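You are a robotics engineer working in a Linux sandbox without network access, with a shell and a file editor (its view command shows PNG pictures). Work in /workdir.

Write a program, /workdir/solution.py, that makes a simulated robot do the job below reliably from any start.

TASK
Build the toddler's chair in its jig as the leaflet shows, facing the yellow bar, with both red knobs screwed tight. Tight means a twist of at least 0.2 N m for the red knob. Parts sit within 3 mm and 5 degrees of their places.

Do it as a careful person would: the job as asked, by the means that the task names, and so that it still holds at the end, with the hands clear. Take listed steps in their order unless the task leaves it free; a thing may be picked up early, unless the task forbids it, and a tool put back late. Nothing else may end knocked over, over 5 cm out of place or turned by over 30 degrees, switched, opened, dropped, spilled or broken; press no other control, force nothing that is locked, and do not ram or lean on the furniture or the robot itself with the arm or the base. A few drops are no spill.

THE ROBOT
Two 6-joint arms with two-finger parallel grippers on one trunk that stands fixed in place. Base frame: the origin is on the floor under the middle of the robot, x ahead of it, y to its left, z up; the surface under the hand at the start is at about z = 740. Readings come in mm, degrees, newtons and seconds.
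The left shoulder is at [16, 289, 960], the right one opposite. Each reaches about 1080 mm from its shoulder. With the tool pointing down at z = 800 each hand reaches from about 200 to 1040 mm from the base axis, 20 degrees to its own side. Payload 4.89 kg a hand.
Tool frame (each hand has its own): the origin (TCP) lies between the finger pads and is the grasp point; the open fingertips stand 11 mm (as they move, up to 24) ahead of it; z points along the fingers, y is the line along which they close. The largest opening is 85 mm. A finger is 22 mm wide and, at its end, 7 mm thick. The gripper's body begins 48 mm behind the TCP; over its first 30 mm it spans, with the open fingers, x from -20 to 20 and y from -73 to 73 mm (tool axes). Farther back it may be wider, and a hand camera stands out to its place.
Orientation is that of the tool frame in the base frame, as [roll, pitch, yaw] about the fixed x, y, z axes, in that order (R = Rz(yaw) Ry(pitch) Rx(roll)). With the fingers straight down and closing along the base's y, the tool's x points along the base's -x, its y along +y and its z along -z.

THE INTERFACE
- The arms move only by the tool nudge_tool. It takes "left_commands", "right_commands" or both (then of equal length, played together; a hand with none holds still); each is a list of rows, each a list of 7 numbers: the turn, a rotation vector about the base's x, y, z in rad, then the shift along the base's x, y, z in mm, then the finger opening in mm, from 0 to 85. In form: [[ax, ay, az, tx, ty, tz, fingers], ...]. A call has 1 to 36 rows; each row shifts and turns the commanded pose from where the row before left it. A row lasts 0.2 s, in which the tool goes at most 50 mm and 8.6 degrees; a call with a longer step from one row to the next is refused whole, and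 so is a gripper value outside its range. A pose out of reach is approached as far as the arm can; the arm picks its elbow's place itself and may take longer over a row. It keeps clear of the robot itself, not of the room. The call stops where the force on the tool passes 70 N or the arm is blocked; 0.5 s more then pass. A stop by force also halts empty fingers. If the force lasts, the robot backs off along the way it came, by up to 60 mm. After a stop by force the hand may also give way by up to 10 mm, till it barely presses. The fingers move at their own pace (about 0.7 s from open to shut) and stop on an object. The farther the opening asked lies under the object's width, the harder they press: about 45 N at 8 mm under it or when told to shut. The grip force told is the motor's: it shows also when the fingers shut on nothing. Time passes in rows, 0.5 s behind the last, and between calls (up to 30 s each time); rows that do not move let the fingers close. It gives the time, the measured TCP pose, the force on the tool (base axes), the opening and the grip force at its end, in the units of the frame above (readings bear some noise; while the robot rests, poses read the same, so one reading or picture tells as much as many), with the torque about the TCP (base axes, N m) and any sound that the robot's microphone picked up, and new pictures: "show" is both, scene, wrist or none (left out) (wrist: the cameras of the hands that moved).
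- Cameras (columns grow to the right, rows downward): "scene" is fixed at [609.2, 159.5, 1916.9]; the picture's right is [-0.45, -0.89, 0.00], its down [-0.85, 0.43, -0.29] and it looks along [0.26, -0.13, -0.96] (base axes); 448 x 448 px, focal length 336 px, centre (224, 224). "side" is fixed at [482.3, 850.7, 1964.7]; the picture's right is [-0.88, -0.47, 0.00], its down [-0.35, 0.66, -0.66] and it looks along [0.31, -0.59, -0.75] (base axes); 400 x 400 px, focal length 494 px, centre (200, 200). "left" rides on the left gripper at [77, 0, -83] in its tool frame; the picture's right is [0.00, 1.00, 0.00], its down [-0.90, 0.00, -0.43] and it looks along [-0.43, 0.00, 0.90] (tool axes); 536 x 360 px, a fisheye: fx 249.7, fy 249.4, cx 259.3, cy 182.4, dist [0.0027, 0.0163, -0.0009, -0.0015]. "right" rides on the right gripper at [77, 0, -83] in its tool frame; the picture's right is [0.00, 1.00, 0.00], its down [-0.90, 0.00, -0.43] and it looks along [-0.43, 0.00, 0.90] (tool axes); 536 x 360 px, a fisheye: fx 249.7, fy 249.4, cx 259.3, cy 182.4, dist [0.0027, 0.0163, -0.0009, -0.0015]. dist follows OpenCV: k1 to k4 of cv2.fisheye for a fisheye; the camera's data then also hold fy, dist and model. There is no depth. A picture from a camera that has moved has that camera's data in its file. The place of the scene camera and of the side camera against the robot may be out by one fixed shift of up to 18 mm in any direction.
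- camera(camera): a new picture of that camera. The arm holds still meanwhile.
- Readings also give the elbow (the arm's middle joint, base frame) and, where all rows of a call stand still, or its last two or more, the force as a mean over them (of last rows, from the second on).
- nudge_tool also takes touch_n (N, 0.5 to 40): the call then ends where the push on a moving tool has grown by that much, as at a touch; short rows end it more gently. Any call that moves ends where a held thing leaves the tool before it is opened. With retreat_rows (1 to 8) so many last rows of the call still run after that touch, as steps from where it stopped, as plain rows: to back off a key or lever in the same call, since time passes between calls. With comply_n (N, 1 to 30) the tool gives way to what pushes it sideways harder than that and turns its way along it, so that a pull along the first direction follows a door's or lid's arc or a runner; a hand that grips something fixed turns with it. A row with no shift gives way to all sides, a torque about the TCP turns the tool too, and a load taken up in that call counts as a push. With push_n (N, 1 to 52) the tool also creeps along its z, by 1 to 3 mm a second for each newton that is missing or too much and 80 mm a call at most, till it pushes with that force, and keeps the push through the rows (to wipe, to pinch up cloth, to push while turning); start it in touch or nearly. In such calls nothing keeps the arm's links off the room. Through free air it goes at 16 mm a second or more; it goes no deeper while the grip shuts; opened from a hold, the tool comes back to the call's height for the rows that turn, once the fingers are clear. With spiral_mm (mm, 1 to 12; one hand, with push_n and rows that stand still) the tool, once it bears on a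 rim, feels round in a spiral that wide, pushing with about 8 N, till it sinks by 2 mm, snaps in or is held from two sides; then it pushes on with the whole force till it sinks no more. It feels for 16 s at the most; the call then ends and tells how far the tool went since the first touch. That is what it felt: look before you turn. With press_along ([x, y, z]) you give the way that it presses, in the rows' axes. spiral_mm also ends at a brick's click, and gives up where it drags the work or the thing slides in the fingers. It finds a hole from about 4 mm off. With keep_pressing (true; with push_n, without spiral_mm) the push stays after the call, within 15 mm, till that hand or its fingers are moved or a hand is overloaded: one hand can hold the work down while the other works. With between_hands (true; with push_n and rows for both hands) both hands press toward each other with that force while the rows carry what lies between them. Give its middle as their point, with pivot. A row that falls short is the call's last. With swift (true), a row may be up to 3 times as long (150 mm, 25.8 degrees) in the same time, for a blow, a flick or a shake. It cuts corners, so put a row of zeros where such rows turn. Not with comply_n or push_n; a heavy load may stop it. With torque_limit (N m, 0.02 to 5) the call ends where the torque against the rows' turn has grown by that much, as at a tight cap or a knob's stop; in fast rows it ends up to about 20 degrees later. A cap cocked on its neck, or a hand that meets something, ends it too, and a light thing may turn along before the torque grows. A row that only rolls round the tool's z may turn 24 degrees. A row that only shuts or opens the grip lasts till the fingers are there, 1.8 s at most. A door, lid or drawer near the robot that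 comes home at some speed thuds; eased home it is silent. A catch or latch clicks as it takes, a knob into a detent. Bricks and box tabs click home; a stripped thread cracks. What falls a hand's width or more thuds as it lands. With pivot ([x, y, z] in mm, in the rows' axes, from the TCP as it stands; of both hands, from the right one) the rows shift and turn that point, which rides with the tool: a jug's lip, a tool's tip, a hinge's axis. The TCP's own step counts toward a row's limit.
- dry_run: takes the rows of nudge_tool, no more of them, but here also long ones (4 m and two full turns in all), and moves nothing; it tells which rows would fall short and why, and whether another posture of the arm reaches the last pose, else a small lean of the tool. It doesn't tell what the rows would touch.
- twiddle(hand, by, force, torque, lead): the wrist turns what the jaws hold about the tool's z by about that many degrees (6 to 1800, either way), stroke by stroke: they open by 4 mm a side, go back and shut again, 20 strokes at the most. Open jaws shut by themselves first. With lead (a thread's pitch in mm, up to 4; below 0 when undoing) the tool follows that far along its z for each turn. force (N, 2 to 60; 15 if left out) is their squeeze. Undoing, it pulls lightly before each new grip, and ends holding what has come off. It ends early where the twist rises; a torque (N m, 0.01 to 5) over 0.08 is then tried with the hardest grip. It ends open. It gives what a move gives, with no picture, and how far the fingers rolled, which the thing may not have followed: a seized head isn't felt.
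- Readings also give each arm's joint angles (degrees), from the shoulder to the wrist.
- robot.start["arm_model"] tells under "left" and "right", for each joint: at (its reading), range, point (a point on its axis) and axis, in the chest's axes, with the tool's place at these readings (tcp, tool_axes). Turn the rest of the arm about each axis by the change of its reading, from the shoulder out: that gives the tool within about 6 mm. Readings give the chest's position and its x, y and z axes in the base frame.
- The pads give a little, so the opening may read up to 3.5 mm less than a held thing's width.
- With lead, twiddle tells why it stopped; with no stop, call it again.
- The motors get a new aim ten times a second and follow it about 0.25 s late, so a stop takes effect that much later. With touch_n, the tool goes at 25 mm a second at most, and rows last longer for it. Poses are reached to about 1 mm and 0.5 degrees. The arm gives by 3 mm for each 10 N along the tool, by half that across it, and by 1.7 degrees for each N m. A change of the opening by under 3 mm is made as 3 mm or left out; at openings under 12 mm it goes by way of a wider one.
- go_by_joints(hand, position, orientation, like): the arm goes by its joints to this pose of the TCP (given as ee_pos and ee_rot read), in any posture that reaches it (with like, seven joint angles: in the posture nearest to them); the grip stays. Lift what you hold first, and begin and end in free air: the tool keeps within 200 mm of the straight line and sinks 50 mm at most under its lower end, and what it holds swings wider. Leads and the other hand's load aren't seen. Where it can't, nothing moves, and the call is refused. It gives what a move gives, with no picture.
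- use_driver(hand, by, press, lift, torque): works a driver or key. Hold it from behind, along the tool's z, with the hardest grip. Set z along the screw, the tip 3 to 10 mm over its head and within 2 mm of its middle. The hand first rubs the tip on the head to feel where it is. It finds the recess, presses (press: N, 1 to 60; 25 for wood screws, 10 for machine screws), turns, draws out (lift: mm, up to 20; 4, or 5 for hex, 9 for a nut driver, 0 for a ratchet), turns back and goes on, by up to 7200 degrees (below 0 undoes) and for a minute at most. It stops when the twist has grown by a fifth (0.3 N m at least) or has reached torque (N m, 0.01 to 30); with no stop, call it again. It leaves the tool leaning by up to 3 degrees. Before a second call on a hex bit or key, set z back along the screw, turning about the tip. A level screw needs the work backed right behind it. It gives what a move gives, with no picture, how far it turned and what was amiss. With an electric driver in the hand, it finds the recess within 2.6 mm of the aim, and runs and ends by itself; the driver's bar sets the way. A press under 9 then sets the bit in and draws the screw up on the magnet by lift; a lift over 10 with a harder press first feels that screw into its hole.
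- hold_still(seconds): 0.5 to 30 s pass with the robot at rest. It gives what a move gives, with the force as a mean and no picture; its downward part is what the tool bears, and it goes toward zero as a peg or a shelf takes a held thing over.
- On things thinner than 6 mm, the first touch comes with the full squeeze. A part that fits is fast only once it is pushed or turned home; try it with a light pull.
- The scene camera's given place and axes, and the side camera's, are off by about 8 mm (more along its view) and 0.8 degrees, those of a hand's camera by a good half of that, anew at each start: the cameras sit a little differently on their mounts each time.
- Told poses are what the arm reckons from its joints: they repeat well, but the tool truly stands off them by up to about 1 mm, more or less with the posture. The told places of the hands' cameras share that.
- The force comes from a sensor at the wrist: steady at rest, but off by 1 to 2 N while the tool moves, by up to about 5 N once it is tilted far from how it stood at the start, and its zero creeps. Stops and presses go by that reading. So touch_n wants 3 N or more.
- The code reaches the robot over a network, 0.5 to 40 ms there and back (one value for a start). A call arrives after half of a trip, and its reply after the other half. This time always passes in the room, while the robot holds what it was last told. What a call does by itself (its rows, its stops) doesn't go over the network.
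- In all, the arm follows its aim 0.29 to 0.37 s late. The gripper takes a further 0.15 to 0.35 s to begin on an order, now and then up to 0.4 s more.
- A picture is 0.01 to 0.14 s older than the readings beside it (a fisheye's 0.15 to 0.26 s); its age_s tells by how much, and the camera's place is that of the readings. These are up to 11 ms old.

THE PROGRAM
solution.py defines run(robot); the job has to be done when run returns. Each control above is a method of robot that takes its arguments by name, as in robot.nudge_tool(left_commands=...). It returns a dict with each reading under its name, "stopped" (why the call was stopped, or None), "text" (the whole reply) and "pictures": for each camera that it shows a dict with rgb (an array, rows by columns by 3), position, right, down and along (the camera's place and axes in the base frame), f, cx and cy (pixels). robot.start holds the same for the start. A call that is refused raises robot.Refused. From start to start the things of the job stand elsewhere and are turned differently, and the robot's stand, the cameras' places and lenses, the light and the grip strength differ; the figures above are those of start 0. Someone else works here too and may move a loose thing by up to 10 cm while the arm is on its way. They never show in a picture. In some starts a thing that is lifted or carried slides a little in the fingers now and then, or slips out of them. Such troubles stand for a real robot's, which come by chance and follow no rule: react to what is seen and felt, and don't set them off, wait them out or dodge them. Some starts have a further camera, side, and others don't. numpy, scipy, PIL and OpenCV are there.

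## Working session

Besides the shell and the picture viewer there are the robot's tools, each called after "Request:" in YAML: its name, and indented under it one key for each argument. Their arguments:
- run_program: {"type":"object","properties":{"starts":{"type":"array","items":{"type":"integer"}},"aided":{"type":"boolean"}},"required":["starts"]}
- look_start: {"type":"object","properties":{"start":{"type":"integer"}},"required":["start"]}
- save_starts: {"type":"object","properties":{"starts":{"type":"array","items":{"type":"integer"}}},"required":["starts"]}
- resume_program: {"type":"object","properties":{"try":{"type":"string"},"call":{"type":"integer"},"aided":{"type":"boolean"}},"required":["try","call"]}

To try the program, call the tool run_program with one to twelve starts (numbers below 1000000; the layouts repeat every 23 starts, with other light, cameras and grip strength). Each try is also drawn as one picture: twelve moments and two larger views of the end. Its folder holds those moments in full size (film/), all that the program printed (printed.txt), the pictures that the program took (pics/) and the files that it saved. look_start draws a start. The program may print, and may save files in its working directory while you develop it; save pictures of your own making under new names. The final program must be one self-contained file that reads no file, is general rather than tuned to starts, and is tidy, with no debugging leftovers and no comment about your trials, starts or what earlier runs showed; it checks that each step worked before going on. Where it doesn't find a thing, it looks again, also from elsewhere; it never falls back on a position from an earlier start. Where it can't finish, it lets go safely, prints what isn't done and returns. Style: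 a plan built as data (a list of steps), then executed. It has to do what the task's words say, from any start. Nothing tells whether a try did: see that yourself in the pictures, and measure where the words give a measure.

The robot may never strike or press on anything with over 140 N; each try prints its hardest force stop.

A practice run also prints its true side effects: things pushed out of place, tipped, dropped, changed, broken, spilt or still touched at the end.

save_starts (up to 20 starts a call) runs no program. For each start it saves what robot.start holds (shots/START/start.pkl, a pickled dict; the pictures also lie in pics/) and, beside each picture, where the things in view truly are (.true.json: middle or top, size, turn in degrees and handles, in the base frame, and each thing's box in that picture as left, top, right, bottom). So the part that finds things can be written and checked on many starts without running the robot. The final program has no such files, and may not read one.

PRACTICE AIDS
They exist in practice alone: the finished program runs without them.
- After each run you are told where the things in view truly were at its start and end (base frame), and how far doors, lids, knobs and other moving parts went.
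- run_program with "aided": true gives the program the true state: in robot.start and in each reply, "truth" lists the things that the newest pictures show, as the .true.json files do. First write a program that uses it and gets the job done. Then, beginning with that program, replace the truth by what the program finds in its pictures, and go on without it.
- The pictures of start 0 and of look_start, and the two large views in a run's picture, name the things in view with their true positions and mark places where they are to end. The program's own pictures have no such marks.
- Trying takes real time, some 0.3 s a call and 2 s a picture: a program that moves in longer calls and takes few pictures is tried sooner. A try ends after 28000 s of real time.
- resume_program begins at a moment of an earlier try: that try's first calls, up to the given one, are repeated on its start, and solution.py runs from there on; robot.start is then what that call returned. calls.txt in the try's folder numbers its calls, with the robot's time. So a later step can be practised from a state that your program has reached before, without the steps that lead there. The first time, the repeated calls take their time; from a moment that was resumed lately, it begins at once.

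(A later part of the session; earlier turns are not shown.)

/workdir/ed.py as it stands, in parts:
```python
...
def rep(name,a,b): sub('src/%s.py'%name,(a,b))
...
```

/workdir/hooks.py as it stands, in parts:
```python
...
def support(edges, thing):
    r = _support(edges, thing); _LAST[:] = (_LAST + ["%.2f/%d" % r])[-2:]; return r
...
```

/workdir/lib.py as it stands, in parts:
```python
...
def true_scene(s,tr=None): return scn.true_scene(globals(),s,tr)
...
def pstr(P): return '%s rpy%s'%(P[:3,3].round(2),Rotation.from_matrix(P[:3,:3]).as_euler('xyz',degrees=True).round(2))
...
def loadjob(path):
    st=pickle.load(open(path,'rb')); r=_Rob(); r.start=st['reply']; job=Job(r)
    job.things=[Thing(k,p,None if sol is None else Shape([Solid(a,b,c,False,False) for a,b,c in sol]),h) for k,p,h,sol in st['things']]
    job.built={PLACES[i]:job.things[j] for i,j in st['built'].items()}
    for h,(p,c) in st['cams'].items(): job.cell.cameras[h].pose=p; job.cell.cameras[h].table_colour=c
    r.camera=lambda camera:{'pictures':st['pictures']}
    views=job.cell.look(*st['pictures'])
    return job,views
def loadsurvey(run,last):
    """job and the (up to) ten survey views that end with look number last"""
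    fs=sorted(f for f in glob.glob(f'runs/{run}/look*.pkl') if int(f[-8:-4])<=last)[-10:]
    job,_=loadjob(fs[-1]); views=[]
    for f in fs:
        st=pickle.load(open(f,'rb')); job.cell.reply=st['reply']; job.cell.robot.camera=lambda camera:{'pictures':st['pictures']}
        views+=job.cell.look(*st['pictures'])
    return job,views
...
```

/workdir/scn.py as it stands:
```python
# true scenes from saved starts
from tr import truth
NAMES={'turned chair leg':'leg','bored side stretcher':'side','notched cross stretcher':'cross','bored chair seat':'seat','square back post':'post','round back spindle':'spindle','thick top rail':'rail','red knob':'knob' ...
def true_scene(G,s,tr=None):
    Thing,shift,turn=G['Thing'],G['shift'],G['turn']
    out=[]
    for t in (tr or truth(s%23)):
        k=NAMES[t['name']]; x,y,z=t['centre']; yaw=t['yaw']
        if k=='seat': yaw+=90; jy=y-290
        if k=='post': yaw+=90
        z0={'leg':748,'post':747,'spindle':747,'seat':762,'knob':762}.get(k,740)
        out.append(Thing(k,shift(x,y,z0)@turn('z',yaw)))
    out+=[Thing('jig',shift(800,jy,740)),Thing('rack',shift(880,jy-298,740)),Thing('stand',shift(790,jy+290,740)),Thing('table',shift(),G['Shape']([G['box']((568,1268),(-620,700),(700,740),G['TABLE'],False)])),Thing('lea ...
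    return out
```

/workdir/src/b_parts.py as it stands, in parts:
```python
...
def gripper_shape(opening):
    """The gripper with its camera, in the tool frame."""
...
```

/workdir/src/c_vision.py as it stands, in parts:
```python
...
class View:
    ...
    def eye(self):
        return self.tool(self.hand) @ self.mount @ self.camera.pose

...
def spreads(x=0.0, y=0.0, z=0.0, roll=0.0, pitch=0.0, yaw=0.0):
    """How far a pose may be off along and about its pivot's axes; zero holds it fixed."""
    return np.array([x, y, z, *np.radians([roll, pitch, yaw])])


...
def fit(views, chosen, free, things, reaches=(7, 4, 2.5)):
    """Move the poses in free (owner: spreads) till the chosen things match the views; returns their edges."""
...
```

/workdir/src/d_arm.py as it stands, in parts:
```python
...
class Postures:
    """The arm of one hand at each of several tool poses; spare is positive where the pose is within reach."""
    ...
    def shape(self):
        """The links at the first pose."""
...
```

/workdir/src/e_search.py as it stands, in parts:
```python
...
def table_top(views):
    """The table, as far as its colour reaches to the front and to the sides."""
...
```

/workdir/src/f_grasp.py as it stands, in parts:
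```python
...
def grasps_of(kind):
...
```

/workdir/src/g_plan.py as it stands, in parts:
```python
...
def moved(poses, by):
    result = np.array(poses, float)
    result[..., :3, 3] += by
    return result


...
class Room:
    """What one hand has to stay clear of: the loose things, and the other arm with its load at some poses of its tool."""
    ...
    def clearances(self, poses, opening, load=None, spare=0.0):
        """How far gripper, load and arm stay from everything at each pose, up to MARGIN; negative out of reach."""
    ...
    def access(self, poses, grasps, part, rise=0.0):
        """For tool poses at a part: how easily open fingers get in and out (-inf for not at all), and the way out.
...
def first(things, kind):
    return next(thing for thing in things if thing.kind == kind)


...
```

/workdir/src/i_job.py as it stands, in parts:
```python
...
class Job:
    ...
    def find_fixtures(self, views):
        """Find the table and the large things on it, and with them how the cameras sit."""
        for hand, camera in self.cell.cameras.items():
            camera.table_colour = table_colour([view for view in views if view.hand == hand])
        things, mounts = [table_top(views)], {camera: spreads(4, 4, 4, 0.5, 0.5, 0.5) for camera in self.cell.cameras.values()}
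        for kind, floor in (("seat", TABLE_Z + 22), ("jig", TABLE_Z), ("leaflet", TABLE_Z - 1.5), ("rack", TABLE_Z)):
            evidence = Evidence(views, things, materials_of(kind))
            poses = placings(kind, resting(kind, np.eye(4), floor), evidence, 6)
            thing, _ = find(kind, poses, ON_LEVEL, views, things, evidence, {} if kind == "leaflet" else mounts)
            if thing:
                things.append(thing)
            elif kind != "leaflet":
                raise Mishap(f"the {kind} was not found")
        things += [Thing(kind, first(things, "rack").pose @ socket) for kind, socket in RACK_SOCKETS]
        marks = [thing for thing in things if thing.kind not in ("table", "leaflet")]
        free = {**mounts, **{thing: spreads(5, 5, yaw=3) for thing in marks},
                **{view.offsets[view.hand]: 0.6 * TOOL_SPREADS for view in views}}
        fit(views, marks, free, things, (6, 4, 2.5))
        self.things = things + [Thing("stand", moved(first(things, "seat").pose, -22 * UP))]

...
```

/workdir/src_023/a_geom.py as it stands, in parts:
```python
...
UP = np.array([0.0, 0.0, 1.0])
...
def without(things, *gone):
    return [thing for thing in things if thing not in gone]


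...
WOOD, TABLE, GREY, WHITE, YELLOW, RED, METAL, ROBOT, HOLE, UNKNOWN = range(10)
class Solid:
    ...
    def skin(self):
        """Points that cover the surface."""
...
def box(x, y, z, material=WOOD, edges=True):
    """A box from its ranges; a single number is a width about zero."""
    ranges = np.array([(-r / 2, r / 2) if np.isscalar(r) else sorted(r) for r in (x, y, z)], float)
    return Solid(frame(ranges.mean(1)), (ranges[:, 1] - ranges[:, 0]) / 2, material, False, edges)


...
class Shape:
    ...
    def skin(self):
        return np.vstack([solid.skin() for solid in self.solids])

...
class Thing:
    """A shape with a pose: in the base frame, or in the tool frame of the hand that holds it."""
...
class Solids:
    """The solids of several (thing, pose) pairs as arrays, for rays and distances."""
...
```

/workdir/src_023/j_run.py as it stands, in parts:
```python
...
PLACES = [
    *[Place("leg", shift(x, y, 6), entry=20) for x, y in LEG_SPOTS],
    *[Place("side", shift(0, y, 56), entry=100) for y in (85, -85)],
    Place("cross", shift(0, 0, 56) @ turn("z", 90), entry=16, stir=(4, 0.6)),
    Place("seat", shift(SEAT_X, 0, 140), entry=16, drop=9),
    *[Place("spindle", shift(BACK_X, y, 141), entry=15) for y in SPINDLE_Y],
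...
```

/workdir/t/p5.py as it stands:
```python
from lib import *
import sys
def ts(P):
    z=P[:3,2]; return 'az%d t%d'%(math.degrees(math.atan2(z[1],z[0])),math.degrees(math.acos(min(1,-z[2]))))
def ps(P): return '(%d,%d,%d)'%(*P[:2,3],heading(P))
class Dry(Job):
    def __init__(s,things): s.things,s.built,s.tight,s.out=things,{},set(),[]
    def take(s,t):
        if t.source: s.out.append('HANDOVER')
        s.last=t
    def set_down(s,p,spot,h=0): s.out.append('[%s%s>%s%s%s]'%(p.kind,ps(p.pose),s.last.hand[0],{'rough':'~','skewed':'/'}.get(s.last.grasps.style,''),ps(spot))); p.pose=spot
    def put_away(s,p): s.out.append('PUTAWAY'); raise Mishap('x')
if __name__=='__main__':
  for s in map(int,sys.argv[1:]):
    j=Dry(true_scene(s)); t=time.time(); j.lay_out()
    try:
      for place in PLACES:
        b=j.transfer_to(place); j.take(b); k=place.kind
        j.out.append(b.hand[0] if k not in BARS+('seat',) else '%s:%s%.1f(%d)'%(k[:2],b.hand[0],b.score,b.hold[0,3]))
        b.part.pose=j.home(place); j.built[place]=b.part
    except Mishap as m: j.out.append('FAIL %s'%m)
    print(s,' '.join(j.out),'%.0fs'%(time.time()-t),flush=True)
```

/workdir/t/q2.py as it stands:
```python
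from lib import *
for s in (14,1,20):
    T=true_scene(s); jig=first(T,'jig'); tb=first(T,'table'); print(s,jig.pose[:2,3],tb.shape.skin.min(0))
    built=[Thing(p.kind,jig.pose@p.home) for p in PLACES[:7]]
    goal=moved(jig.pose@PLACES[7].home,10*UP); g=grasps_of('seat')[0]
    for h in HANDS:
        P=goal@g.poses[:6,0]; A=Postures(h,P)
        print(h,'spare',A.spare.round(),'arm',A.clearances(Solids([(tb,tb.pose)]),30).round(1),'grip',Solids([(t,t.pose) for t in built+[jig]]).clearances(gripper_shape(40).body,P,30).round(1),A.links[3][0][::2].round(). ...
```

```bash
cd /workdir && cat src/c_vision.py; cat hooks.py inject.py
```

```text
# ---------------------------------------------------------------------------
# Vision: the edges of the shapes are fitted to the colour edges of pictures
# ---------------------------------------------------------------------------

# Ranges of log red/green, log blue/green and log green, counted from the colour of the table.
LOOKS = {WOOD: ((0.72, 1.3), (-0.95, -0.03), (-1.0, 9)), TABLE: ((-9, 0.28), (-0.2, 0.08), (-2.3, 0.7)),
         GREY: ((0.33, 0.7), (0.07, 0.3), (-1.4, 0.4)), WHITE: ((0.55, 0.95), (-0.05, 0.25), (0.0, 9)),
         YELLOW: ((0.6, 1.3), (-9, -0.95), (-0.7, 9)), RED: ((1.45, 9), (-0.6, 0.3), (-3, 1))}
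LOOK_SLACK = (0.1, 0.06, 0.4)


class Offset:
    """A small unknown pose: of a tool against its told pose, or of a camera against its told place."""

    def __init__(self):
        self.pose = np.eye(4)


class Camera(Offset):
    table_colour = None


class View:
    """One picture of a hand's camera, with the told tool poses, their offsets and the robot's shape at that moment."""

    def __init__(self, picture, hand, camera, tools, offsets, robot):
        self.picture, self.hand, self.camera = picture, hand, camera
        self.tools, self.offsets, self.robot = tools, offsets, robot
        axes = np.array([picture["right"], picture["down"], picture["along"]], float).T
        self.mount = inverse(tools[hand]) @ frame(picture["position"], Rotation.from_matrix(axes).as_matrix())
        self.light = cv2.GaussianBlur((np.asarray(picture["rgb"], np.float32) / 255) ** 2.2, (0, 0), 0.6)
        red, green, blue = np.log(self.light + 0.004).transpose(2, 0, 1)
        self.colour = np.dstack([red - green, blue - green, green])

    def likeness(self):
        """How much each pixel looks like each material."""
        colour = self.colour - self.camera.table_colour
        burnt = self.light[..., 1] > 0.97
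        colour[burnt, 1] = np.minimum(colour[burnt, 1], -0.04)
        likeness = np.ones(colour.shape[:2] + (UNKNOWN + 1,), np.float32)
        for material, ranges in LOOKS.items():
            low, high = np.array(ranges, np.float32).T
            beyond = np.maximum(np.maximum(low - colour, colour - high), 0) / np.float32(LOOK_SLACK)
            likeness[..., material] = np.exp(-dot(beyond, beyond))
        return likeness

    def imagined(self, tools, offsets, robot):
        """The same camera with the arms elsewhere, to foresee what it would show."""
        view = copy.copy(self)
        view.tools, view.offsets, view.robot = tools, offsets, robot
        return view

    def tool(self, hand):
        return np.eye(4) if hand is None else self.tools[hand] @ self.offsets[hand].pose

    def eye(self):
        return self.tool(self.hand) @ self.mount @ self.camera.pose

    def pose_of(self, thing):
        return self.tool(thing.hand) @ thing.pose

    def bend(self, angle):
        return angle * np.polyval([*self.picture["dist"][::-1], 1.0], np.minimum(angle, 1.5) ** 2)

    def project(self, points):
        p, local = self.picture, apply(inverse(self.eye()), points)
        radius = np.hypot(local[..., 0], local[..., 1]) + 1e-9
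        scale = self.bend(np.arctan2(radius, local[..., 2])) / radius
        return local[..., :2] * scale[..., None] * (p["f"], p["fy"]) + (p["cx"], p["cy"])

    def rays(self, pixels):
        p, angles = self.picture, np.linspace(0, 1.5, 150)
        flat = (pixels - (p["cx"], p["cy"])) / (p["f"], p["fy"])
        angle = np.interp(np.linalg.norm(flat, axis=-1), self.bend(angles), angles)[..., None]
        return np.concatenate([np.sin(angle) * unit(flat), np.cos(angle)], -1) @ self.eye()[:3, :3].T

    def covers(self, pixels, margin=4):
        (height, width), x, y = self.light.shape[:2], pixels[..., 0], pixels[..., 1]
        in_circle = np.hypot(x - self.picture["cx"], y - self.picture["cy"]) < 1.04 * self.picture["f"] - margin
        return in_circle & (x >= margin) & (y >= margin) & (x < width - 1 - margin) & (y < height - 1 - margin)

    def looks_like(self, pixels, material):
        height, width = self.light.shape[:2]
        x, y = np.clip(pixels[..., 0] + 0.5, 0, width - 1), np.clip(pixels[..., 1] + 0.5, 0, height - 1)
        return self.likeness[y.astype(int), x.astype(int), material]


def sample(image, pixels):
    """The image at a two-dimensional array of pixels."""
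    return cv2.remap(image, np.asarray(pixels, np.float32), None, cv2.INTER_LINEAR, borderMode=cv2.BORDER_REPLICATE)


class Expected:
    """What a view should show, given the things that are known."""

    def __init__(self, view, things):
        self.things = list(things) + view.robot
        posed = [(thing, view.pose_of(thing)) for thing in self.things]
        self.solids, self.holes = Solids(posed), Solids(posed, holes=True)
        self.eye = view.eye()[:3, 3]

    def along(self, rays):
        """Distance, index of the thing, material and shade that each ray meets."""
        distance, index, facing = self.solids.cast(self.eye, rays)
        owner = np.where(index < 0, -1, self.solids.owner[index])
        material = np.where(index < 0, UNKNOWN, self.solids.material[index])
        points = self.eye + rays * (np.minimum(distance, 1e5)[:, None] + 0.05)
        for thing in np.intersect1d(owner, self.holes.owner):
            which = np.flatnonzero(owner == thing)
            material[which[self.holes.distances(points[which], self.holes.owner == thing).min(0) < 0]] = HOLE
        return distance, owner, material, np.select([material == HOLE, material == RED], [-2.0, 0.0], facing)


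class Evidence:
    """Where the views show some materials that the known things do not account for, and where they show none."""

    def __init__(self, views, things, materials, step=3):
        self.materials, self.step, self.maps = materials, step, []
        for view in views:
            height, width = view.light.shape[:2]
            pixels = np.stack(np.meshgrid(np.arange(0, width, step), np.arange(0, height, step)), -1)
            rays = view.rays(pixels).reshape(-1, 3)
            depth, _, known, shade = (a.reshape(pixels.shape[:2]) for a in Expected(view, things).along(rays))
            telling, looks = self.judge(view, pixels, known, shade)
            depth = np.float32(np.where(telling & view.covers(pixels), depth, 0))
            self.maps.append((view, rays, cv2.erode(depth, np.ones((3, 3))), looks))

    def judge(self, view, pixels, known, _):
        """Which pixels can tell anything, and how much each speaks for a thing."""
        looks = np.max([view.looks_like(pixels, material) for material in self.materials], 0)
        return np.isin(known, without(LOOKS, *self.materials)), looks * (1 - view.looks_like(pixels, known))

    def at(self, points):
        """For a two-dimensional array of points: the weight of the views that speak for each, and of all that see it."""
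        ayes, votes = np.zeros((2, *points.shape[:2]), np.float32)
        for view, _, depth, looks in self.maps:
            pixels, away = view.project(points) / self.step, np.linalg.norm(points - view.eye()[:3, 3], axis=2)
            weight = (sample(depth, pixels) > 0.96 * away) * np.minimum(400 / away, 2) ** 2
            ayes += weight * sample(looks, pixels)
            votes += weight
        return ayes, votes

    def gain(self, thing):
        """By how many pixels the views are better explained with the thing, and how many it covers."""
        covered = []
        for view, rays, depth, looks in self.maps:
            distance = Solids([(thing, view.pose_of(thing))]).cast(view.eye()[:3, 3], rays)[0]
            covered += list(looks.ravel()[distance < depth.ravel()])
        return (2 * sum(covered) - len(covered)) * self.step ** 2, len(covered) * self.step ** 2


class Shading(Evidence):
    """Where the views show narrow dark marks on level faces, as from a thing of the same material that lies there."""

    def judge(self, view, pixels, known, shade):
        marks = cv2.morphologyEx(np.log(view.light[..., 2] + 0.004), cv2.MORPH_BLACKHAT, np.ones((23, 23)))
        return np.isin(known, self.materials) & (shade > 0.9), np.clip(sample(marks, pixels) / 0.2 - 0.3, 0, 1)


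class Edges:
    """Samples of those edges of a thing that a view should show clearly, and where the picture has them."""

    def __init__(self, view, thing, expected):
        self.view, self.thing = view, thing
        pose, eye, focal = view.pose_of(thing), expected.eye, view.picture["f"]
        spacing = 4 * max(np.linalg.norm(apply(pose, thing.shape.body.middle) - eye), 110) / focal
        local, tangents = thing.shape.edge_samples(apply(inverse(pose), eye), min(spacing, 8.0))
        keep = view.covers(view.project(apply(pose, local)))
        local, tangents = local[keep], tangents[keep] @ pose[:3, :3].T
        points = apply(pose, local)
        distance, rays = np.linalg.norm(points - eye, axis=1), unit(points - eye)
        across = unit(np.cross(rays, tangents))
        probes = unit(rays + np.array([-1.2, 1.2, -3.2, 3.2])[:, None, None] / focal * across).reshape(-1, 3)
        far, owner, material, shade = (a.reshape(4, -1) for a in expected.along(probes))
        own, slack = owner[:2] == expected.things.index(thing), 5 + 5 * distance / focal
        on_hole = (material[:2] == HOLE).any(0)
        by_shade = (material[0] == material[1]) | on_hole
        keep = (far[:2] > distance - slack).all(0) & (own & (far[:2] < distance + slack)).any(0)
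        keep &= ((material[:2] == material[2:]) & (np.abs(shade[:2] - shade[2:]) < 0.5)).all(0)
        keep &= (material != ROBOT).all(0) & (own.all(0) | ~on_hole)
        keep &= ~by_shade | (np.abs(shade[1] - shade[0]) > 0.5)
        self.local, self.materials, self.on_hole = local[keep], material[:2, keep], on_hole[keep]
        self.brighter = np.where(by_shade, np.sign(shade[1] - shade[0]), 0)[keep]
        self.at_end = np.abs(tangents[keep] @ pose[:3, :3] @ thing.shape.axis) < 0.5
        self.is_crease = (own.all(0) & (material[0] == material[1]))[keep]
        self.found = view.project(points[keep])
        self.weight = np.where(by_shade | (material[:2] == UNKNOWN).any(0), 0.06, 0.3)[keep]
        way = unit(view.project(points[keep] + 0.1 * tangents[keep]) - self.found)
        self.normal = np.c_[-way[:, 1], way[:, 0]]
        self.normal *= np.sign(dot(view.project(points[keep] + 0.1 * across[keep]) - self.found, self.normal))[:, None]

    def points(self):
        return apply(self.view.pose_of(self.thing), self.local)

    def merit(self, pixels):
        """How much the picture looks like each sample's edge at these pixels (places by samples)."""
        before, behind = pixels - 2.3 * self.normal, pixels + 2.3 * self.normal
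        change = np.sqrt(sample(self.view.light, behind)) - np.sqrt(sample(self.view.light, before))
        contrast = np.where(self.brighter == 0, np.linalg.norm(change, axis=-1), 0.58 * self.brighter * change.sum(-1))
        merit = np.sqrt(np.clip(contrast / 0.25, 0, 1))
        for side, material in zip((-self.normal, self.normal), self.materials):
            merit *= 0.12 + 0.88 * np.maximum(*(self.view.looks_like(pixels + k * side, material) for k in (2.3, 3.7)))
        return merit

    def match(self, reach):
        """Find the picture's edge within reach pixels of each sample."""
        pixels = self.view.project(self.points())
        offsets = np.arange(-reach - 1.5, reach + 1.51, 0.5)
        lines = pixels + offsets[:, None, None] * self.normal
        profile = sum(sample(self.view.light, lines + k * self.normal[:, ::-1] * (1, -1)) for k in (-1, 0, 1))
        rise, offsets = np.linalg.norm(profile[4:] - profile[:-4], axis=2), offsets[3:-3]
        before, here, behind = rise[:-2], rise[1:-1], rise[2:]
        merit = np.where((here >= before) & (here > behind), self.merit(lines[3:-3]), 0)
        best = (merit * np.exp(-0.5 * (offsets[:, None] / reach) ** 2)).argmax(0), np.arange(len(pixels))
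        summit = np.clip((before - behind) / np.minimum(before - 2 * here + behind, -1e-6), -1, 1)[best]
        self.found = pixels + (offsets[best[0]] + 0.25 * summit)[:, None] * self.normal
        self.weight = np.clip((merit[best] - 0.2) / 0.5, 0, 1) * np.where(self.is_crease, 0.5, 1.0)

    def misses(self):
        return dot(self.view.project(self.points()) - self.found, self.normal)

    def confirmed(self):
        return (np.abs(self.misses()) < 1.3) & (self.weight > 0.05)

    def movers(self):
        """What moves these samples in the picture: (owner, its pivot in the base frame, sign)."""
        view, thing = self.view, self.thing
        movers = [(thing, view.tool(thing.hand) @ pivot_of(thing), 1), (view.camera, view.tool(view.hand) @ view.mount, -1),
                  (view.offsets[view.hand], view.tools[view.hand], -1)]
        return movers + ([(view.offsets[thing.hand], view.tools[thing.hand], 1)] if thing.hand else [])


def edges_of(views, chosen, things):
    expected = [Expected(view, things) for view in views]
    edges = [Edges(view, thing, scene) for view, scene in zip(views, expected) for thing in chosen]
    return [e for e in edges if len(e.local)]


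def support(edges, thing):
    """The share of a thing's edge samples that the pictures confirm, and their number."""
    confirmed = np.concatenate([e.confirmed() for e in edges if e.thing is thing] + [[]])
    return confirmed.sum() / (len(confirmed) + 3), len(confirmed)


def merit_of(edges, thing, evidence):
    """How well a fitted thing is borne out: by all its edges, by those across its length and by the colour inside."""
    share, (gain, area) = support(edges, thing)[0], evidence.gain(thing)
    ends = np.concatenate([e.confirmed()[e.at_end] for e in edges if e.thing is thing] + [[]])
    return 0.5 * share + 0.2 * ends.sum() / (len(ends) + 8) + 0.3 * gain / (area + 100)


def pivot_of(owner):
    """A loose thing turns about its middle and the base's axes, all else about the frame that carries it."""
    is_loose = isinstance(owner, Thing) and owner.hand is None
    return frame(apply(owner.pose, owner.shape.body.middle)) if is_loose else np.eye(4)


def spreads(x=0.0, y=0.0, z=0.0, roll=0.0, pitch=0.0, yaw=0.0):
    """How far a pose may be off along and about its pivot's axes; zero holds it fixed."""
    return np.array([x, y, z, *np.radians([roll, pitch, yaw])])


def slopes(points, directions, movers, free):
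    """How far the points move along the directions for each spread of the free poses."""
    jacobian = np.zeros((len(points), len(free), 6))
    for owner, pivot, sign in movers:
        if owner in free:
            own = sign * directions @ pivot[:3, :3]
            jacobian[:, list(free).index(owner)] += np.c_[own, np.cross(apply(inverse(pivot), points), own)] * free[owner]
    return jacobian.reshape(len(points), -1)


def equations(edges, free, tolerance):
    """The normal equations for the free poses; misses over tolerance pixels count little."""
    system, pull = np.eye(6 * len(free)), np.zeros(6 * len(free))
    for e in edges:
        points = e.points()
        nudged = e.view.project(points + 0.02 * np.vstack([np.zeros(3), np.eye(3)])[:, None])
        jacobian = slopes(points, dot(nudged[1:] - nudged[0], e.normal).T / 0.02, e.movers(), free)
        miss = dot(nudged[0] - e.found, e.normal)
        weight = e.weight / (1 + (miss / tolerance) ** 2) ** 2
        system += jacobian.T @ (weight[:, None] * jacobian)
        pull -= jacobian.T @ (weight * miss)
    return system, pull


def fit(views, chosen, free, things, reaches=(7, 4, 2.5)):
    """Move the poses in free (owner: spreads) till the chosen things match the views; returns their edges."""
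    spent, edges = np.zeros(6 * len(free)), []
    for reach in reaches:
        edges = edges_of(views, chosen, things)
        for e in edges:
            e.match(reach)
        for scale in (0.6, 0.35, 0.2):
            system, pull = equations(edges, free, max(0.9, scale * reach))
            steps = np.linalg.solve(system, pull - spent)
            spent += steps
            for owner, step in zip(free, steps.reshape(-1, 6)):
                pivot = pivot_of(owner)
                owner.pose = pivot @ twist(step * free[owner]) @ inverse(pivot) @ owner.pose
    return edges


def doubt(edges, part, free):
    """How far off a fit to these edges would still leave the held part, in mm."""
    view = edges[0].view
    points = np.repeat(apply(view.pose_of(part), part.shape.body.centres), 3, 0)
    movers = [(part, view.tool(part.hand), 1), (view.offsets[part.hand], view.tools[part.hand], 1)]
    jacobian = slopes(points, np.resize(np.diag([1, 1, 0.2]), points.shape), movers, free)
    return math.sqrt(3 * np.mean(dot(jacobian @ np.linalg.inv(equations(edges, free, 1.0)[0]), jacobian)))


def placed(poses, points):
    return points @ poses[:, :3, :3].transpose(0, 2, 1) + poses[:, None, :3, 3]


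def stepped(thing, steps):
    """The poses of a thing after steps (shift and rotation vector about its pivot)."""
    pivot = pivot_of(thing)
    return pivot @ twist(steps) @ inverse(pivot) @ thing.pose


def sweep(views, thing, things, evidence, steps):
    """The poses after those steps that suit the edges best and that cover the evidence best."""
    poses = stepped(thing, steps)
    held = views[0].tool(thing.hand) @ poses
    merits = np.zeros(len(steps))
    for e in edges_of(views, [thing], things):
        pixels = e.view.project(placed(held, e.local))
        merits += (e.merit(pixels) * e.view.covers(pixels)).sum(1)
    ayes, votes = evidence.at(placed(held, thing.shape.core))
    return poses[merits.argmax()], poses[(2 * ayes - votes).sum(1).argmax()]


def relocate(views, thing, things, spread, steps):
    """Fit a thing from its pose, or from a better one that lies some steps or some way along its length off.

    Returns the share of its edges that the views confirm.
    """
    evidence = Evidence(views, without(things, thing), materials_of(thing.kind), 2)

    def attempt(pose, handicap):
        thing.pose = pose
        edges = fit(views, [thing], {thing: spread}, things)
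        return merit_of(edges, thing, evidence) - handicap, support(edges, thing)[0], thing.pose

    swept = sweep(views, thing, things, evidence, steps)
    best = max(attempt(thing.pose, 0), *(attempt(pose, 0.02) for pose in swept), key=lambda result: result[0])
    can_slide = thing.hand or abs(thing.pose[2, :3] @ thing.shape.axis) < 0.5
    count = 0 if not can_slide else 12 if thing.kind in BARS else 2 if thing.kind in PEGS else 0
    along = [attempt(best[2] @ frame(7.5 * k * thing.shape.axis), 0.05) for k in range(-count, count + 1) if k]
    _, share, thing.pose = max([best, *along], key=lambda result: result[0])
    return share


def grid(extent, step):
    """All steps within extent (spreads) at the given spacing."""
    axes = [np.linspace(-e, e, 1 + 2 * round(e / s)) if e else [0.0] for e, s in zip(extent, step)]
    return np.array(list(itertools.product(*axes)))


# ---- development hooks ----
import pickle, time, traceback
_LOG = open("log.txt", "w"); _N = [0]; _T0 = time.time()
np.set_printoptions(suppress=True, linewidth=200, precision=2)
def say(*a):
    _LOG.write(" ".join(str(x) for x in a) + "\n"); _LOG.flush()
def pstr(P): return "%s rpy%s" % (P[:3, 3].round(1), Rotation.from_matrix(P[:3, :3]).as_euler("xyz", degrees=True).round(1))
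def _wrap(cls, name, after=None, before=None):
    f = getattr(cls, name)
    def g(self, *a, **k):
        if before: before(self, *a, **k)
        r = f(self, *a, **k)
        if after: after(self, r, *a, **k)
        return r
    setattr(cls, name, g)
def _play(self, r, hand, poses, **k):
    L = self.reply; _N[0] += -(-len(poses) // 36)
    say("    #%d %.0fs" % (_N[0], L["time"]), hand[0], len(poses), k or "", pstr(self.tool(hand)), "dev", (self.tool(hand) - poses[-1])[:3, 3].round(1), np.degrees(rotation_between(poses[-1], self.tool(hand))).round(2), "F", L[hand + "_contact_force"], "T", L[hand + "_ft_torque"], "g", L[hand + "_finger_gap"], (r or "")[:90], L.get("heard", ""))
_wrap(Cell, "play", _play)
_JOB = []
def _look(self, views, *hands):
    _N[0] += len(hands); job = _JOB[0]; _TRUTH.append(self.reply.get("truth", []))
    state = dict(things=[(t.kind, t.pose.copy(), t.hand, None if t.kind in SHAPES else [(s.pose, s.half, s.material) for s in t.shape.solids]) for t in job.things],
                 built={PLACES.index(p): job.things.index(t) for p, t in job.built.items()},
                 cams={h: (c.pose, c.table_colour) for h, c in self.cameras.items()},
                 reply={k: v for k, v in self.reply.items() if k not in ("pictures", "text")},
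                 pictures={v.hand: v.picture for v in views})
    pickle.dump(state, open("look%04d.pkl" % _N[0], "wb"))
    say("    look%04d" % _N[0], hands)
_wrap(Cell, "look", _look)
_wrap(Job, "__init__", lambda self, r, robot: _JOB.append(self))
_support = support
_LAST = []
def support(edges, thing):
    r = _support(edges, thing); _LAST[:] = (_LAST + ["%.2f/%d" % r])[-2:]; return r
_wrap(Job, "gauge", lambda self, r, part, marks: say("  gauge", part.kind, "%.2f" % _SHARE[0], "vs home", pstr(inverse(self.home(min((p for p in PLACES if p.kind == part.kind), key=lambda p: gap_between(self.home(p), r)[0]))) @ r), "hold", pstr(part.pose)))
_relocate = relocate; _SHARE = [0]
def relocate(views, thing, *a):
    before = thing.pose; _SHARE[0] = _relocate(views, thing, *a)
    if not thing.hand: say("  sight", thing.kind, "%.2f" % _SHARE[0], (thing.pose - before)[:3, 3].round(1), _truth(thing))
    return _SHARE[0]
_NAMES = {'turned chair leg':'leg','bored side stretcher':'side','notched cross stretcher':'cross','bored chair seat':'seat','square back post':'post','round back spindle':'spindle','thick top rail':'rail','red knob':'knob'}
_TRUTH = []
def _truth(part):
    middle = pivot_of(part)[:3, 3]
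    seen = [t for truth in _TRUTH[:-14:-1] for t in truth if _NAMES.get(t["name"]) == part.kind]
    if not seen: return "no truth"
    t = min(seen, key=lambda t: np.linalg.norm(t["centre"] - middle) // 15)
    return "true %s tilt %d err %s lean %d" % (t["centre"], t["tilt"], (middle - t["centre"]).round(0), lean(part.pose))
_wrap(Job, "inspect", lambda self, r, part: say("  INSPECTED", part.kind, part in self.things, pstr(part.pose), _truth(part)))
_wrap(Job, "put_away", None, lambda self, part: say("  put_away", part.kind))
_wrap(Job, "confirm", lambda self, r, views, thing, sp, least: say("  confirm", thing.kind, r, _LAST[-1], pstr(thing.pose)))
_wrap(Job, "search", lambda self, r, kind, views, known: say("  search", kind, r and pstr(r.pose), r and _truth(r)))
_find = find
def find(kind, poses, *a):
    r = _find(kind, poses, *a); say("  find", kind, len(poses), "%.2f" % r[1], r[0] and pstr(r[0].pose)); return r
_wrap(Cell, "wait", lambda self, r: _N.__setitem__(0, _N[0] + 1))
_route = Room.route
def route(self, start, goal, opening, load=None, persist=True):
    t = time.process_time(); r = _route(self, start, goal, opening, load, persist); t = time.process_time() - t
    if t > 3 or (r is None and persist): say("  route %.0fs" % t, r and len(r), pstr(start), pstr(goal))
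    return r
Room.route = route
_wrap(Job, "take", None, lambda self, t: say("  take", t.part.kind, t.hand, t.grasps.style, "HANDOVER" * bool(t.source), "score %.1f" % t.score, pstr(t.part.pose), "way", t.way, "goal", t.goal is not None and pstr(t.goal)))
_wrap(Job, "insert", lambda self, r, *a: say("  insert", r))
_is_at = Job.is_at
def _at(pose, goal, kind):
    r = _is_at(pose, goal, kind)
    if gap_between(pose, goal)[0] < 30: say("  is_at", r, _LAST[-1], pstr(inverse(goal) @ pose)); return r
Job.is_at = staticmethod(_at)
_wrap(Job, "watch", lambda self, r, *a: say("  watching"))
def _step(step):
    def action(job, *a):
        if not (a and a[0] in (job.tight if "tighten" in step.name else job.built)): say("STEP", step.name, "call", _N[0], "real %.0f cpu %.0f" % (time.time() - _T0, time.process_time()), "cams", [pstr(c.pose) for c in job.cell.cameras.values()])
        try: return step.action(job, *a)
        except Mishap as m: say("MISHAP", m); raise
        except Exception: say("CRASH", traceback.format_exc()); raise
    return Step(step.name, action, step.arguments)
PLAN[:] = [_step(s) for s in PLAN]


# ---- drop injection ----
_ODDS = dict(leg=0.12, side=0.25, cross=0.35, seat=0.0, spindle=0.2, post=0.25, rail=0.35, knob=0.4)
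_DUE, _RNG, _DROPS = [None], [], [0]
def _arm(self, r, t):
    if not _RNG: _RNG.append(np.random.default_rng(int(np.asarray(self.cell.robot.start["pictures"]["left"]["rgb"], np.int64).sum())))
    _DUE[0] = None
    if _RNG[0].random() < _ODDS[t.part.kind] * (0.3 if self.surveys > 1 and _DROPS[-1] == t.part.kind else 1) and _DROPS[0] < 4 and t.goal is not None and not t.source and t.goal[2, 3] < 1e9:
        _DUE[0] = _RNG[0].uniform(0.2, 9)
_wrap(Job, "take", _arm)
_wrap(Job, "release", None, lambda self, part: _DUE.__setitem__(0, None))
_plain_play = Cell.play
def _dropping(self, hand, poses, **options):
    load = _JOB[0].load(hand)
    if load and _DUE[0] is not None and not options:
        row = int(_DUE[0] / 0.2)
        _DUE[0] -= 0.2 * len(poses) + 0.5
        if _DUE[0] < 0.5:
            _DUE[0] = None; _DROPS[0] += 1; _DROPS.append(load.kind)
            row = min(max(row, 0), len(poses) - 1); chunk = list(poses[:row + 4]) + [poses[min(row + 3, len(poses) - 1)]] * 3
            wide = self.gap(hand) + 12
            rows = [[*rotation_between(a, b).tolist(), *(b - a)[:3, 3].tolist(), float(wide if k >= row else 0)] for k, (a, b) in enumerate(zip([self.aims[hand], *chunk], chunk))]
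            for k in range(0, len(rows), 36):
                self.reply = self.robot.nudge_tool(**{hand + "_commands": rows[k:k + 36]}); _N[0] += 1
            self.aims[hand] = self.tool(hand)
            say("DROP", load.kind, "from", pstr(self.tool(hand) @ load.pose), "jig", first(_JOB[0].things, "jig").pose[:2, 3].round())
            self.wait()
            _plain_play(self, hand, [self.aims[hand]])
            raise Mishap("the part slipped out of the fingers")
    return _plain_play(self, hand, poses, **options)
Cell.play = _dropping
```

```bash
cd /workdir && sed -n 100,200p src/a_geom.py; cat > t/e4.py <<'E'
from lib import *
for run in ('020_start1','020_start10','021_start4','021_start9','023_start101','023_start106','023_start110'):
    fs=sorted(glob.glob(f'runs/{run}/look*.pkl')); job,_=loadjob(fs[10]); j2,views=loadsurvey(run,int(fs[9][-8:-4]))
    for v in views: v.camera=job.cell.cameras[v.hand]
    tb=first(job.things,'table'); lo,hi=tb.shape.skin.min(0),tb.shape.skin.max(0)
    new=table_top(views); f1=new.shape.skin[:,0].min()
    t=Thing('table',np.eye(4),Shape([box((lo[0],lo[0]+700),(lo[1],hi[1]),(700,740),TABLE)]))
    things=without(job.things,tb)+[t]
    E=fit(views,[t],{t:spreads(8)},things,(10,6,4,2.5))
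    print(run,round(lo[0]),round(f1),round(lo[0]+t.pose[0,3],1),support(E,t),lo[1].round(),hi[1].round())
E
./py t/e4.py
```

```text
def unit(vectors):
    return vectors / (np.linalg.norm(vectors, axis=-1, keepdims=True) + 1e-12)


def dot(a, b):
    return np.einsum("...k,...k->...", a, b)


def tool_pose(position, azimuth=0.0, tilt=0.0, roll=0.0):
    """Fingers leaning by tilt from straight down towards azimuth; at roll 0 the camera trails."""
    return frame(position) @ turn("z", azimuth) @ turn("y", 180 - tilt) @ turn("z", roll)


# ---------------------------------------------------------------------------
# Shapes, made of boxes and cylinders
# ---------------------------------------------------------------------------

WOOD, TABLE, GREY, WHITE, YELLOW, RED, METAL, ROBOT, HOLE, UNKNOWN = range(10)


class Solid:
    def __init__(self, pose, half, material, is_round=False, edges=True):
        self.pose, self.half, self.material = pose, np.array(half, float), material
        self.is_round, self.edges = is_round, edges

    def skin(self):
        """Points that cover the surface."""
        xs, ys, zs = (np.linspace(-h, h, 2 + int(h / 3.6)) for h in self.half)
        if self.is_round:
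            a = np.linspace(0, 2 * math.pi, 6 + int(self.half[0] * 0.8), endpoint=False)
            ring = self.half[0] * np.c_[np.cos(a), np.sin(a)]
            cap = [(x, y) for x in xs for y in ys if math.hypot(x, y) < self.half[0]]
        else:
            ring = [(x, y) for x in xs for y in ys if x in xs[[0, -1]] or y in ys[[0, -1]]]
            cap = list(itertools.product(xs[1:-1], ys[1:-1]))
        return apply(self.pose, [(*p, z) for p in ring for z in zs] + [(*p, z) for p in cap for z in zs[[0, -1]]])

    def edge_samples(self, eye, spacing):
        """Points and tangents on the edges, and on the outline of a round side as seen from eye."""
        points, tangents = [], []
        if self.is_round:
            radius, height = self.half[0], self.half[2]
            a = np.linspace(0, 2 * math.pi, max(12, int(9 * radius / spacing)), endpoint=False)
            for z in (-height, height) if self.edges != "sides" else ():
                points.append(np.c_[radius * np.cos(a), radius * np.sin(a), np.full(len(a), z)])
                tangents.append(np.c_[-np.sin(a), np.cos(a), np.zeros(len(a))])
            x, y, _ = apply(inverse(self.pose), eye)
            for side in (-1, 1) if self.material != HOLE else ():
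                a = math.atan2(y, x) + side * math.acos(min(1.0, radius / (math.hypot(x, y) + 1e-9)))
                z = stations(height, spacing)
                points.append(np.c_[np.tile([radius * math.cos(a), radius * math.sin(a)], (len(z), 1)), z])
                tangents.append(np.tile(UP, (len(z), 1)))
        else:
            for axis, signs in itertools.product(range(3), itertools.product((-1, 1), repeat=2)):
                places = stations(self.half[axis], spacing)
                points.append(np.tile(self.half * np.insert(signs, axis, 0), (len(places), 1)))
                points[-1][:, axis] = places
                tangents.append(np.tile(np.eye(3)[axis], (len(places), 1)))
        return apply(self.pose, np.vstack(points)), np.vstack(tangents) @ self.pose[:3, :3].T


def stations(half, spacing):
    """Sample places along an edge, kept off its corners."""
    count = max(1, round((2 * half - 2) / spacing))
    return ((np.arange(count) + 0.5) / count * 2 - 1) * max(half - 1, 0)


def box(x, y, z, material=WOOD, edges=True):
    """A box from its ranges; a single number is a width about zero."""
    ranges = np.array([(-r / 2, r / 2) if np.isscalar(r) else sorted(r) for r in (x, y, z)], float)
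    return Solid(frame(ranges.mean(1)), (ranges[:, 1] - ranges[:, 0]) / 2, material, False, edges)


def rod(diameter, z, at=(0, 0), material=WOOD, edges=True):
    half = (diameter / 2, diameter / 2, abs(z[1] - z[0]) / 2)
    return Solid(shift(at[0], at[1], (z[0] + z[1]) / 2), half, material, True, edges)


class Body:
    """Surface points gathered in bunches, with a ball round each bunch and one round all."""

    def __init__(self, points):
        label = np.unique(np.floor(points / 24), axis=0, return_inverse=True)[1].ravel()
        sizes = np.bincount(label)
        self.points = np.array([np.resize(points[label == k], (sizes.max(), 3)) for k in range(len(sizes))])
        self.centres = (self.points.min(1) + self.points.max(1)) / 2
        self.radii = np.linalg.norm(self.points - self.centres[:, None], axis=2).max(1)
        self.middle = (points.min(0) + points.max(0)) / 2
        self.radius = np.linalg.norm(points - self.middle, axis=1).max()


class Shape:
    def __init__(self, solids, holes=()):
        self.solids, self.holes = list(solids), list(holes)

    def skin(self):
        return np.vstack([solid.skin() for solid in self.solids])

020_start1 566 571 568.8 (np.float64(0.5807439824945295), 2282) -669.0 669.0
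020_start10 563 571 569.1 (np.float64(0.5729464650592563), 2444) -765.0 765.0
021_start4 580 574 570.0 (np.float64(0.7705627705627706), 2307) -600.0 690.0
021_start9 580 571 567.5 (np.float64(0.6139268400176289), 2266) -633.0 633.0
023_start101 574 571 568.4 (np.float64(0.7512711864406779), 2357) -651.0 642.0
023_start106 568 571 569.0 (np.float64(0.6804214223002634), 2275) -696.0 624.0
023_start110 577 571 569.1 (np.float64(0.7850508624502432), 2258) -597.0 696.0
```

```bash
cd /workdir && cat ed.py; grep -n 568 scn.py; sed -i 's/568/571/' scn.py; ./py - <<'E'
from ed import *
rep('i_job','''        self.things = things + [Thing("stand",''','''        self.things = [table_top(views), *things[1:], Thing("stand",''')
E
grep -n 'table_top' src/i_job.py; ./py t/q2.py; (timeout 560 ./py t/p5.py 1 9 15 20 14 0 > v/p5a.txt &  timeout 560 ./py t/p5.py 2 3 4 5 6 7 8 > v/p5b.txt; wait); cat v/p5a.txt v/p5b.txt
```

```text
def sub(p,*pairs):
    p='/workdir/'+p; s=open(p).read()
    for a,b in pairs:
        assert s.count(a)==1,(p,a,s.count(a))
        s=s.replace(a,b)
    open(p,'w').write(s)
def cut(p,a,b,new):
    p='/workdir/'+p; s=open(p).read(); i=s.index(a); j=s.index(b,i) if b else len(s); open(p,'w').write(s[:i]+new+s[j:])
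def rep(name,a,b): sub('src/%s.py'%name,(a,b))
def span(name,a,b,new): cut('src/%s.py'%name,a,b,new)
13:    out+=[Thing('jig',shift(800,jy,740)),Thing('rack',shift(880,jy-298,740)),Thing('stand',shift(790,jy+290,740)),Thing('table',shift(),G['Shape']([G['box']((568,1268),(-620,700),(700,740),G['TABLE'],False)])),Thing('leaflet',shift(1085.6,jy+385,740))]
142:        things, mounts = [table_top(views)], {camera: spreads(4, 4, 4, 0.5, 0.5, 0.5) for camera in self.cell.cameras.values()}
156:        self.things = [table_top(views), *things[1:], Thing("stand", moved(first(things, "seat").pose, -22 * UP))]
14 [800. -50.] [ 571. -620.  700.]
left spare [ 67.  67.  55.  55. -52. -52.] arm [-7.2 -7.2 -2.9 -2.9 -6.5 -6.5] grip [30.  30.  28.5 28.5 28.5 28.5] [[567.0, 90.0, 790.0], [551.0, 245.0, 790.0], [606.0, -63.0, 791.0]]
right spare [ 57.  57. -27. -27.  32.  32.] arm [-0.9 -0.9 -6.6 -6.6 15.8 15.8] grip [30.  30.  28.5 28.5 28.5 28.5] [[545.0, -205.0, 790.0], [591.0, -52.0, 790.0], [518.0, -357.0, 790.0]]
1 [800.   0.] [ 571. -620.  700.]
left spare [ 71.  71.  43.  43. -40. -40.] arm [-5.4 -5.4  4.4  4.4 -6.5 -6.5] grip [30.  30.  28.5 28.5 28.5 28.5] [[557.0, 147.0, 790.0], [536.0, 302.0, 790.0], [599.0, -6.0, 790.0]]
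right spare [ 71.  71. -40. -40.  43.  43.] arm [-5.4 -5.4 -6.5 -6.5  4.4  4.4] grip [30.  30.  28.5 28.5 28.5 28.5] [[557.0, -147.0, 790.0], [599.0, 6.0, 790.0], [536.0, -302.0, 790.0]]
20 [800.  50.] [ 571. -620.  700.]
left spare [ 57.  57.  32.  32. -27. -27.] arm [-0.9 -0.9 15.8 15.8 -6.6 -6.6] grip [30.  30.  28.5 28.5 28.5 28.5] [[545.0, 205.0, 790.0], [518.0, 357.0, 790.0], [591.0, 52.0, 790.0]]
right spare [ 67.  67. -52. -52.  55.  55.] arm [-7.2 -7.2 -6.5 -6.5 -2.9 -2.9] grip [30.  30.  28.5 28.5 28.5 28.5] [[567.0, -90.0, 790.0], [606.0, 63.0, 791.0], [551.0, -245.0, 790.0]]
1 [cross(1032,314,-91)>l~(626,15,-90)] [rail(961,232,-102)>l~(606,-265,-90)] l r r r si:l4.9(-24) si:r5.1(-24) cr:l6.3(0) HANDOVER se:r6.5(-111) r r r r r ra:l2.6(-64) r r 85s
9 [cross(975,58,70)>r(626,-20,90)] l r r r si:r4.9(-24) si:r5.2(24) cr:l6.3(0) HANDOVER se:r6.5(-111) r r r r r ra:l2.0(-64) r r 67s
15 l r r r si:l5.2(24) si:r5.2(-24) cr:l6.0(-6) HANDOVER se:r6.5(-111) r r r r r [rail(1058,-73,-109)>r(706,-265,-119)] ra:r2.5(64) r r 68s
20 [cross(1039,349,-90)>l~(706,-160,-60)] [rail(963,353,-97)>l(966,295,-90)] l l r r si:l5.1(-24) si:r5.0(-24) cr:l6.3(0) PUTAWAY FAIL x 68s
14 [cross(1039,-21,-158)>r(626,-55,-90)] [rail(975,259,-88)>l(666,-300,-90)] r r r r si:r5.1(24) [post(916,-284,0)>r(778,-313,157)] [side(1021,-192,92)>r~(606,-510,90)] si:r5.1(-24) cr:r6.3(0) HANDOVER se:r6.7(-111) r r r r r ra:r3.7(19) r r 106s
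0 [cross(1027,189,-75)>l(626,14,-90)] l r r r si:l5.3(-24) si:r5.5(-24) cr:l6.3(0) HANDOVER se:r6.5(-111) r r r r r ra:l2.5(-64) r r 63s
2 [cross(1051,385,-87)>l~(626,120,-90)] l l l r si:l5.2(-24) si:r5.2(24) cr:l6.3(0) se:l5.8(-113) r r r l r ra:l3.6(-19) r r 59s
3 [cross(1040,367,-93)>l~(626,-20,-90)] [rail(948,297,-99)>l(966,295,-90)] l l r r si:l4.8(24) si:r5.2(-24) cr:l6.3(0) PUTAWAY FAIL x 68s
4 [side(646,61,93)>l(626,15,90)] [cross(1031,398,98)>l~(606,-300,90)] [rail(1046,18,173)>l(986,120,119)] l l r r si:l5.3(-24) si:r5.1(-24) cr:l6.1(6) PUTAWAY FAIL x 73s
5 [rail(919,180,171)>l(626,85,90)] l l r r si:l5.4(24) si:r5.2(24) cr:l5.4(6) PUTAWAY FAIL x 66s
6 [rail(1051,69,144)>l(626,225,90)] l l l r si:l5.5(24) si:r5.1(-24) cr:l5.9(0) se:l5.8(-113) r r r l l ra:l3.9(19) l r 77s
7 [cross(1024,404,103)>l~(626,120,90)] l l r r si:l5.2(24) si:r5.5(24) cr:l6.3(0) PUTAWAY FAIL x 52s
8 [rail(1061,66,146)>l(606,-265,90)] l l r r si:l5.4(-24) si:r5.2(24) cr:l4.3(12) PUTAWAY FAIL x 50s
```

```bash
cd /workdir && cat > t/q3.py <<'E'
from lib import *
for s in (14,1,20,3,2):
    T=true_scene(s); jig=first(T,'jig'); tb=first(T,'table'); seat=first(T,'seat'); print(s,jig.pose[:2,3],pstr(seat.pose))
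    built=[Thing(p.kind,jig.pose@p.home) for p in PLACES[:7]]
    goal=moved(jig.pose@PLACES[7].home,10*UP); g=grasps_of('seat')[0]
    fixed=[t for t in T if t.kind in('jig','rack','stand','table','leaflet')]
    h='left'
    for nm,P in (('goal',goal@g.poses[:6:2,0]),('entry',seat.pose@g.entries[:6:2,0]),('shut',seat.pose@g.shuts[:6:2,0])):
        A=Postures(h,P)
        print(' ',nm,'spare',A.spare.round(),'arm',A.clearances(Solids([(tb,tb.pose)]),30).round(1),'grip',[(t.kind,c) for t in fixed+built for c in [Solids([(t,t.pose)]).clearances(gripper_shape(40).body,P,30).round(1)] if c.min()<6])
    R=Room(h,fixed+built)
    print('  take',R.access(seat.pose@g.entries[:6],g,seat)[0].ravel(),'leave',R.access(goal@g.poses[:6],g,Thing('seat',goal),PLACES[7].rise)[0].ravel())
E
./py t/q3.py
```

```text
14 [800. -50.] [790. 240. 762.] rpy[0. 0. 0.]
  goal spare [ 67.  55. -52.] arm [-7.2 -2.9 -6.5] grip []
  entry spare [86. 83. 52.] arm [30.  30.  29.1] grip [('stand', array([30. ,  0.3,  0.3])), ('table', array([ 1.5, -2. , -2. ]))]
  shut spare [50. 44. 42.] arm [30.  30.  17.6] grip []
  take [2.62 2.62 -inf -inf -inf -inf] leave [-inf -inf -inf -inf -inf -inf]
1 [800.   0.] [790. 290. 762.] rpy[0. 0. 0.]
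  goal spare [ 71.  43. -40.] arm [-5.4  4.4 -6.5] grip []
  entry spare [78. 88. 71.] arm [30. 30. 30.] grip [('stand', array([30. ,  0.3,  0.3])), ('table', array([ 1.5, -2. , -2. ]))]
  shut spare [41. 47. 63.] arm [30.  30.  29.7] grip []
  take [2.63 2.63 -inf -inf -inf -inf] leave [-inf -inf 2.74 2.74 -inf -inf]
20 [800.  50.] [790. 340. 762.] rpy[0. 0. 0.]
  goal spare [ 57.  32. -27.] arm [-0.9 15.8 -6.6] grip []
  entry spare [73. 97. 91.] arm [30. 30. 30.] grip [('stand', array([30. ,  0.3,  0.3])), ('table', array([ 1.5, -2. , -2. ]))]
  shut spare [36. 53. 65.] arm [30. 30. 30.] grip []
  take [2.63 2.63 -inf -inf -inf -inf] leave [-inf -inf  2.9  2.9 -inf -inf]
3 [800.  50.] [790. 340. 762.] rpy[0. 0. 0.]
  goal spare [ 57.  32. -27.] arm [-0.9 15.8 -6.6] grip []
  entry spare [73. 97. 91.] arm [30. 30. 30.] grip [('stand', array([30. ,  0.3,  0.3])), ('table', array([ 1.5, -2. , -2. ]))]
  shut spare [36. 53. 65.] arm [30. 30. 30.] grip []
  take [2.63 2.63 -inf -inf -inf -inf] leave [-inf -inf  2.9  2.9 -inf -inf]
2 [800. 100.] [790. 390. 762.] rpy[0. 0. 0.]
  goal spare [ 44.  22. -12.] arm [ 7.  30.  -6.6] grip []
  entry spare [71. 92. 90.] arm [30. 30. 30.] grip [('stand', array([30. ,  0.3,  0.3])), ('table', array([ 1.5, -2. , -2. ]))]
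  shut spare [33. 64. 54.] arm [30. 30. 30.] grip []
  take [2.63 2.63 -inf -inf -inf -inf] leave [2.86 2.86 -inf -inf -inf -inf]
```

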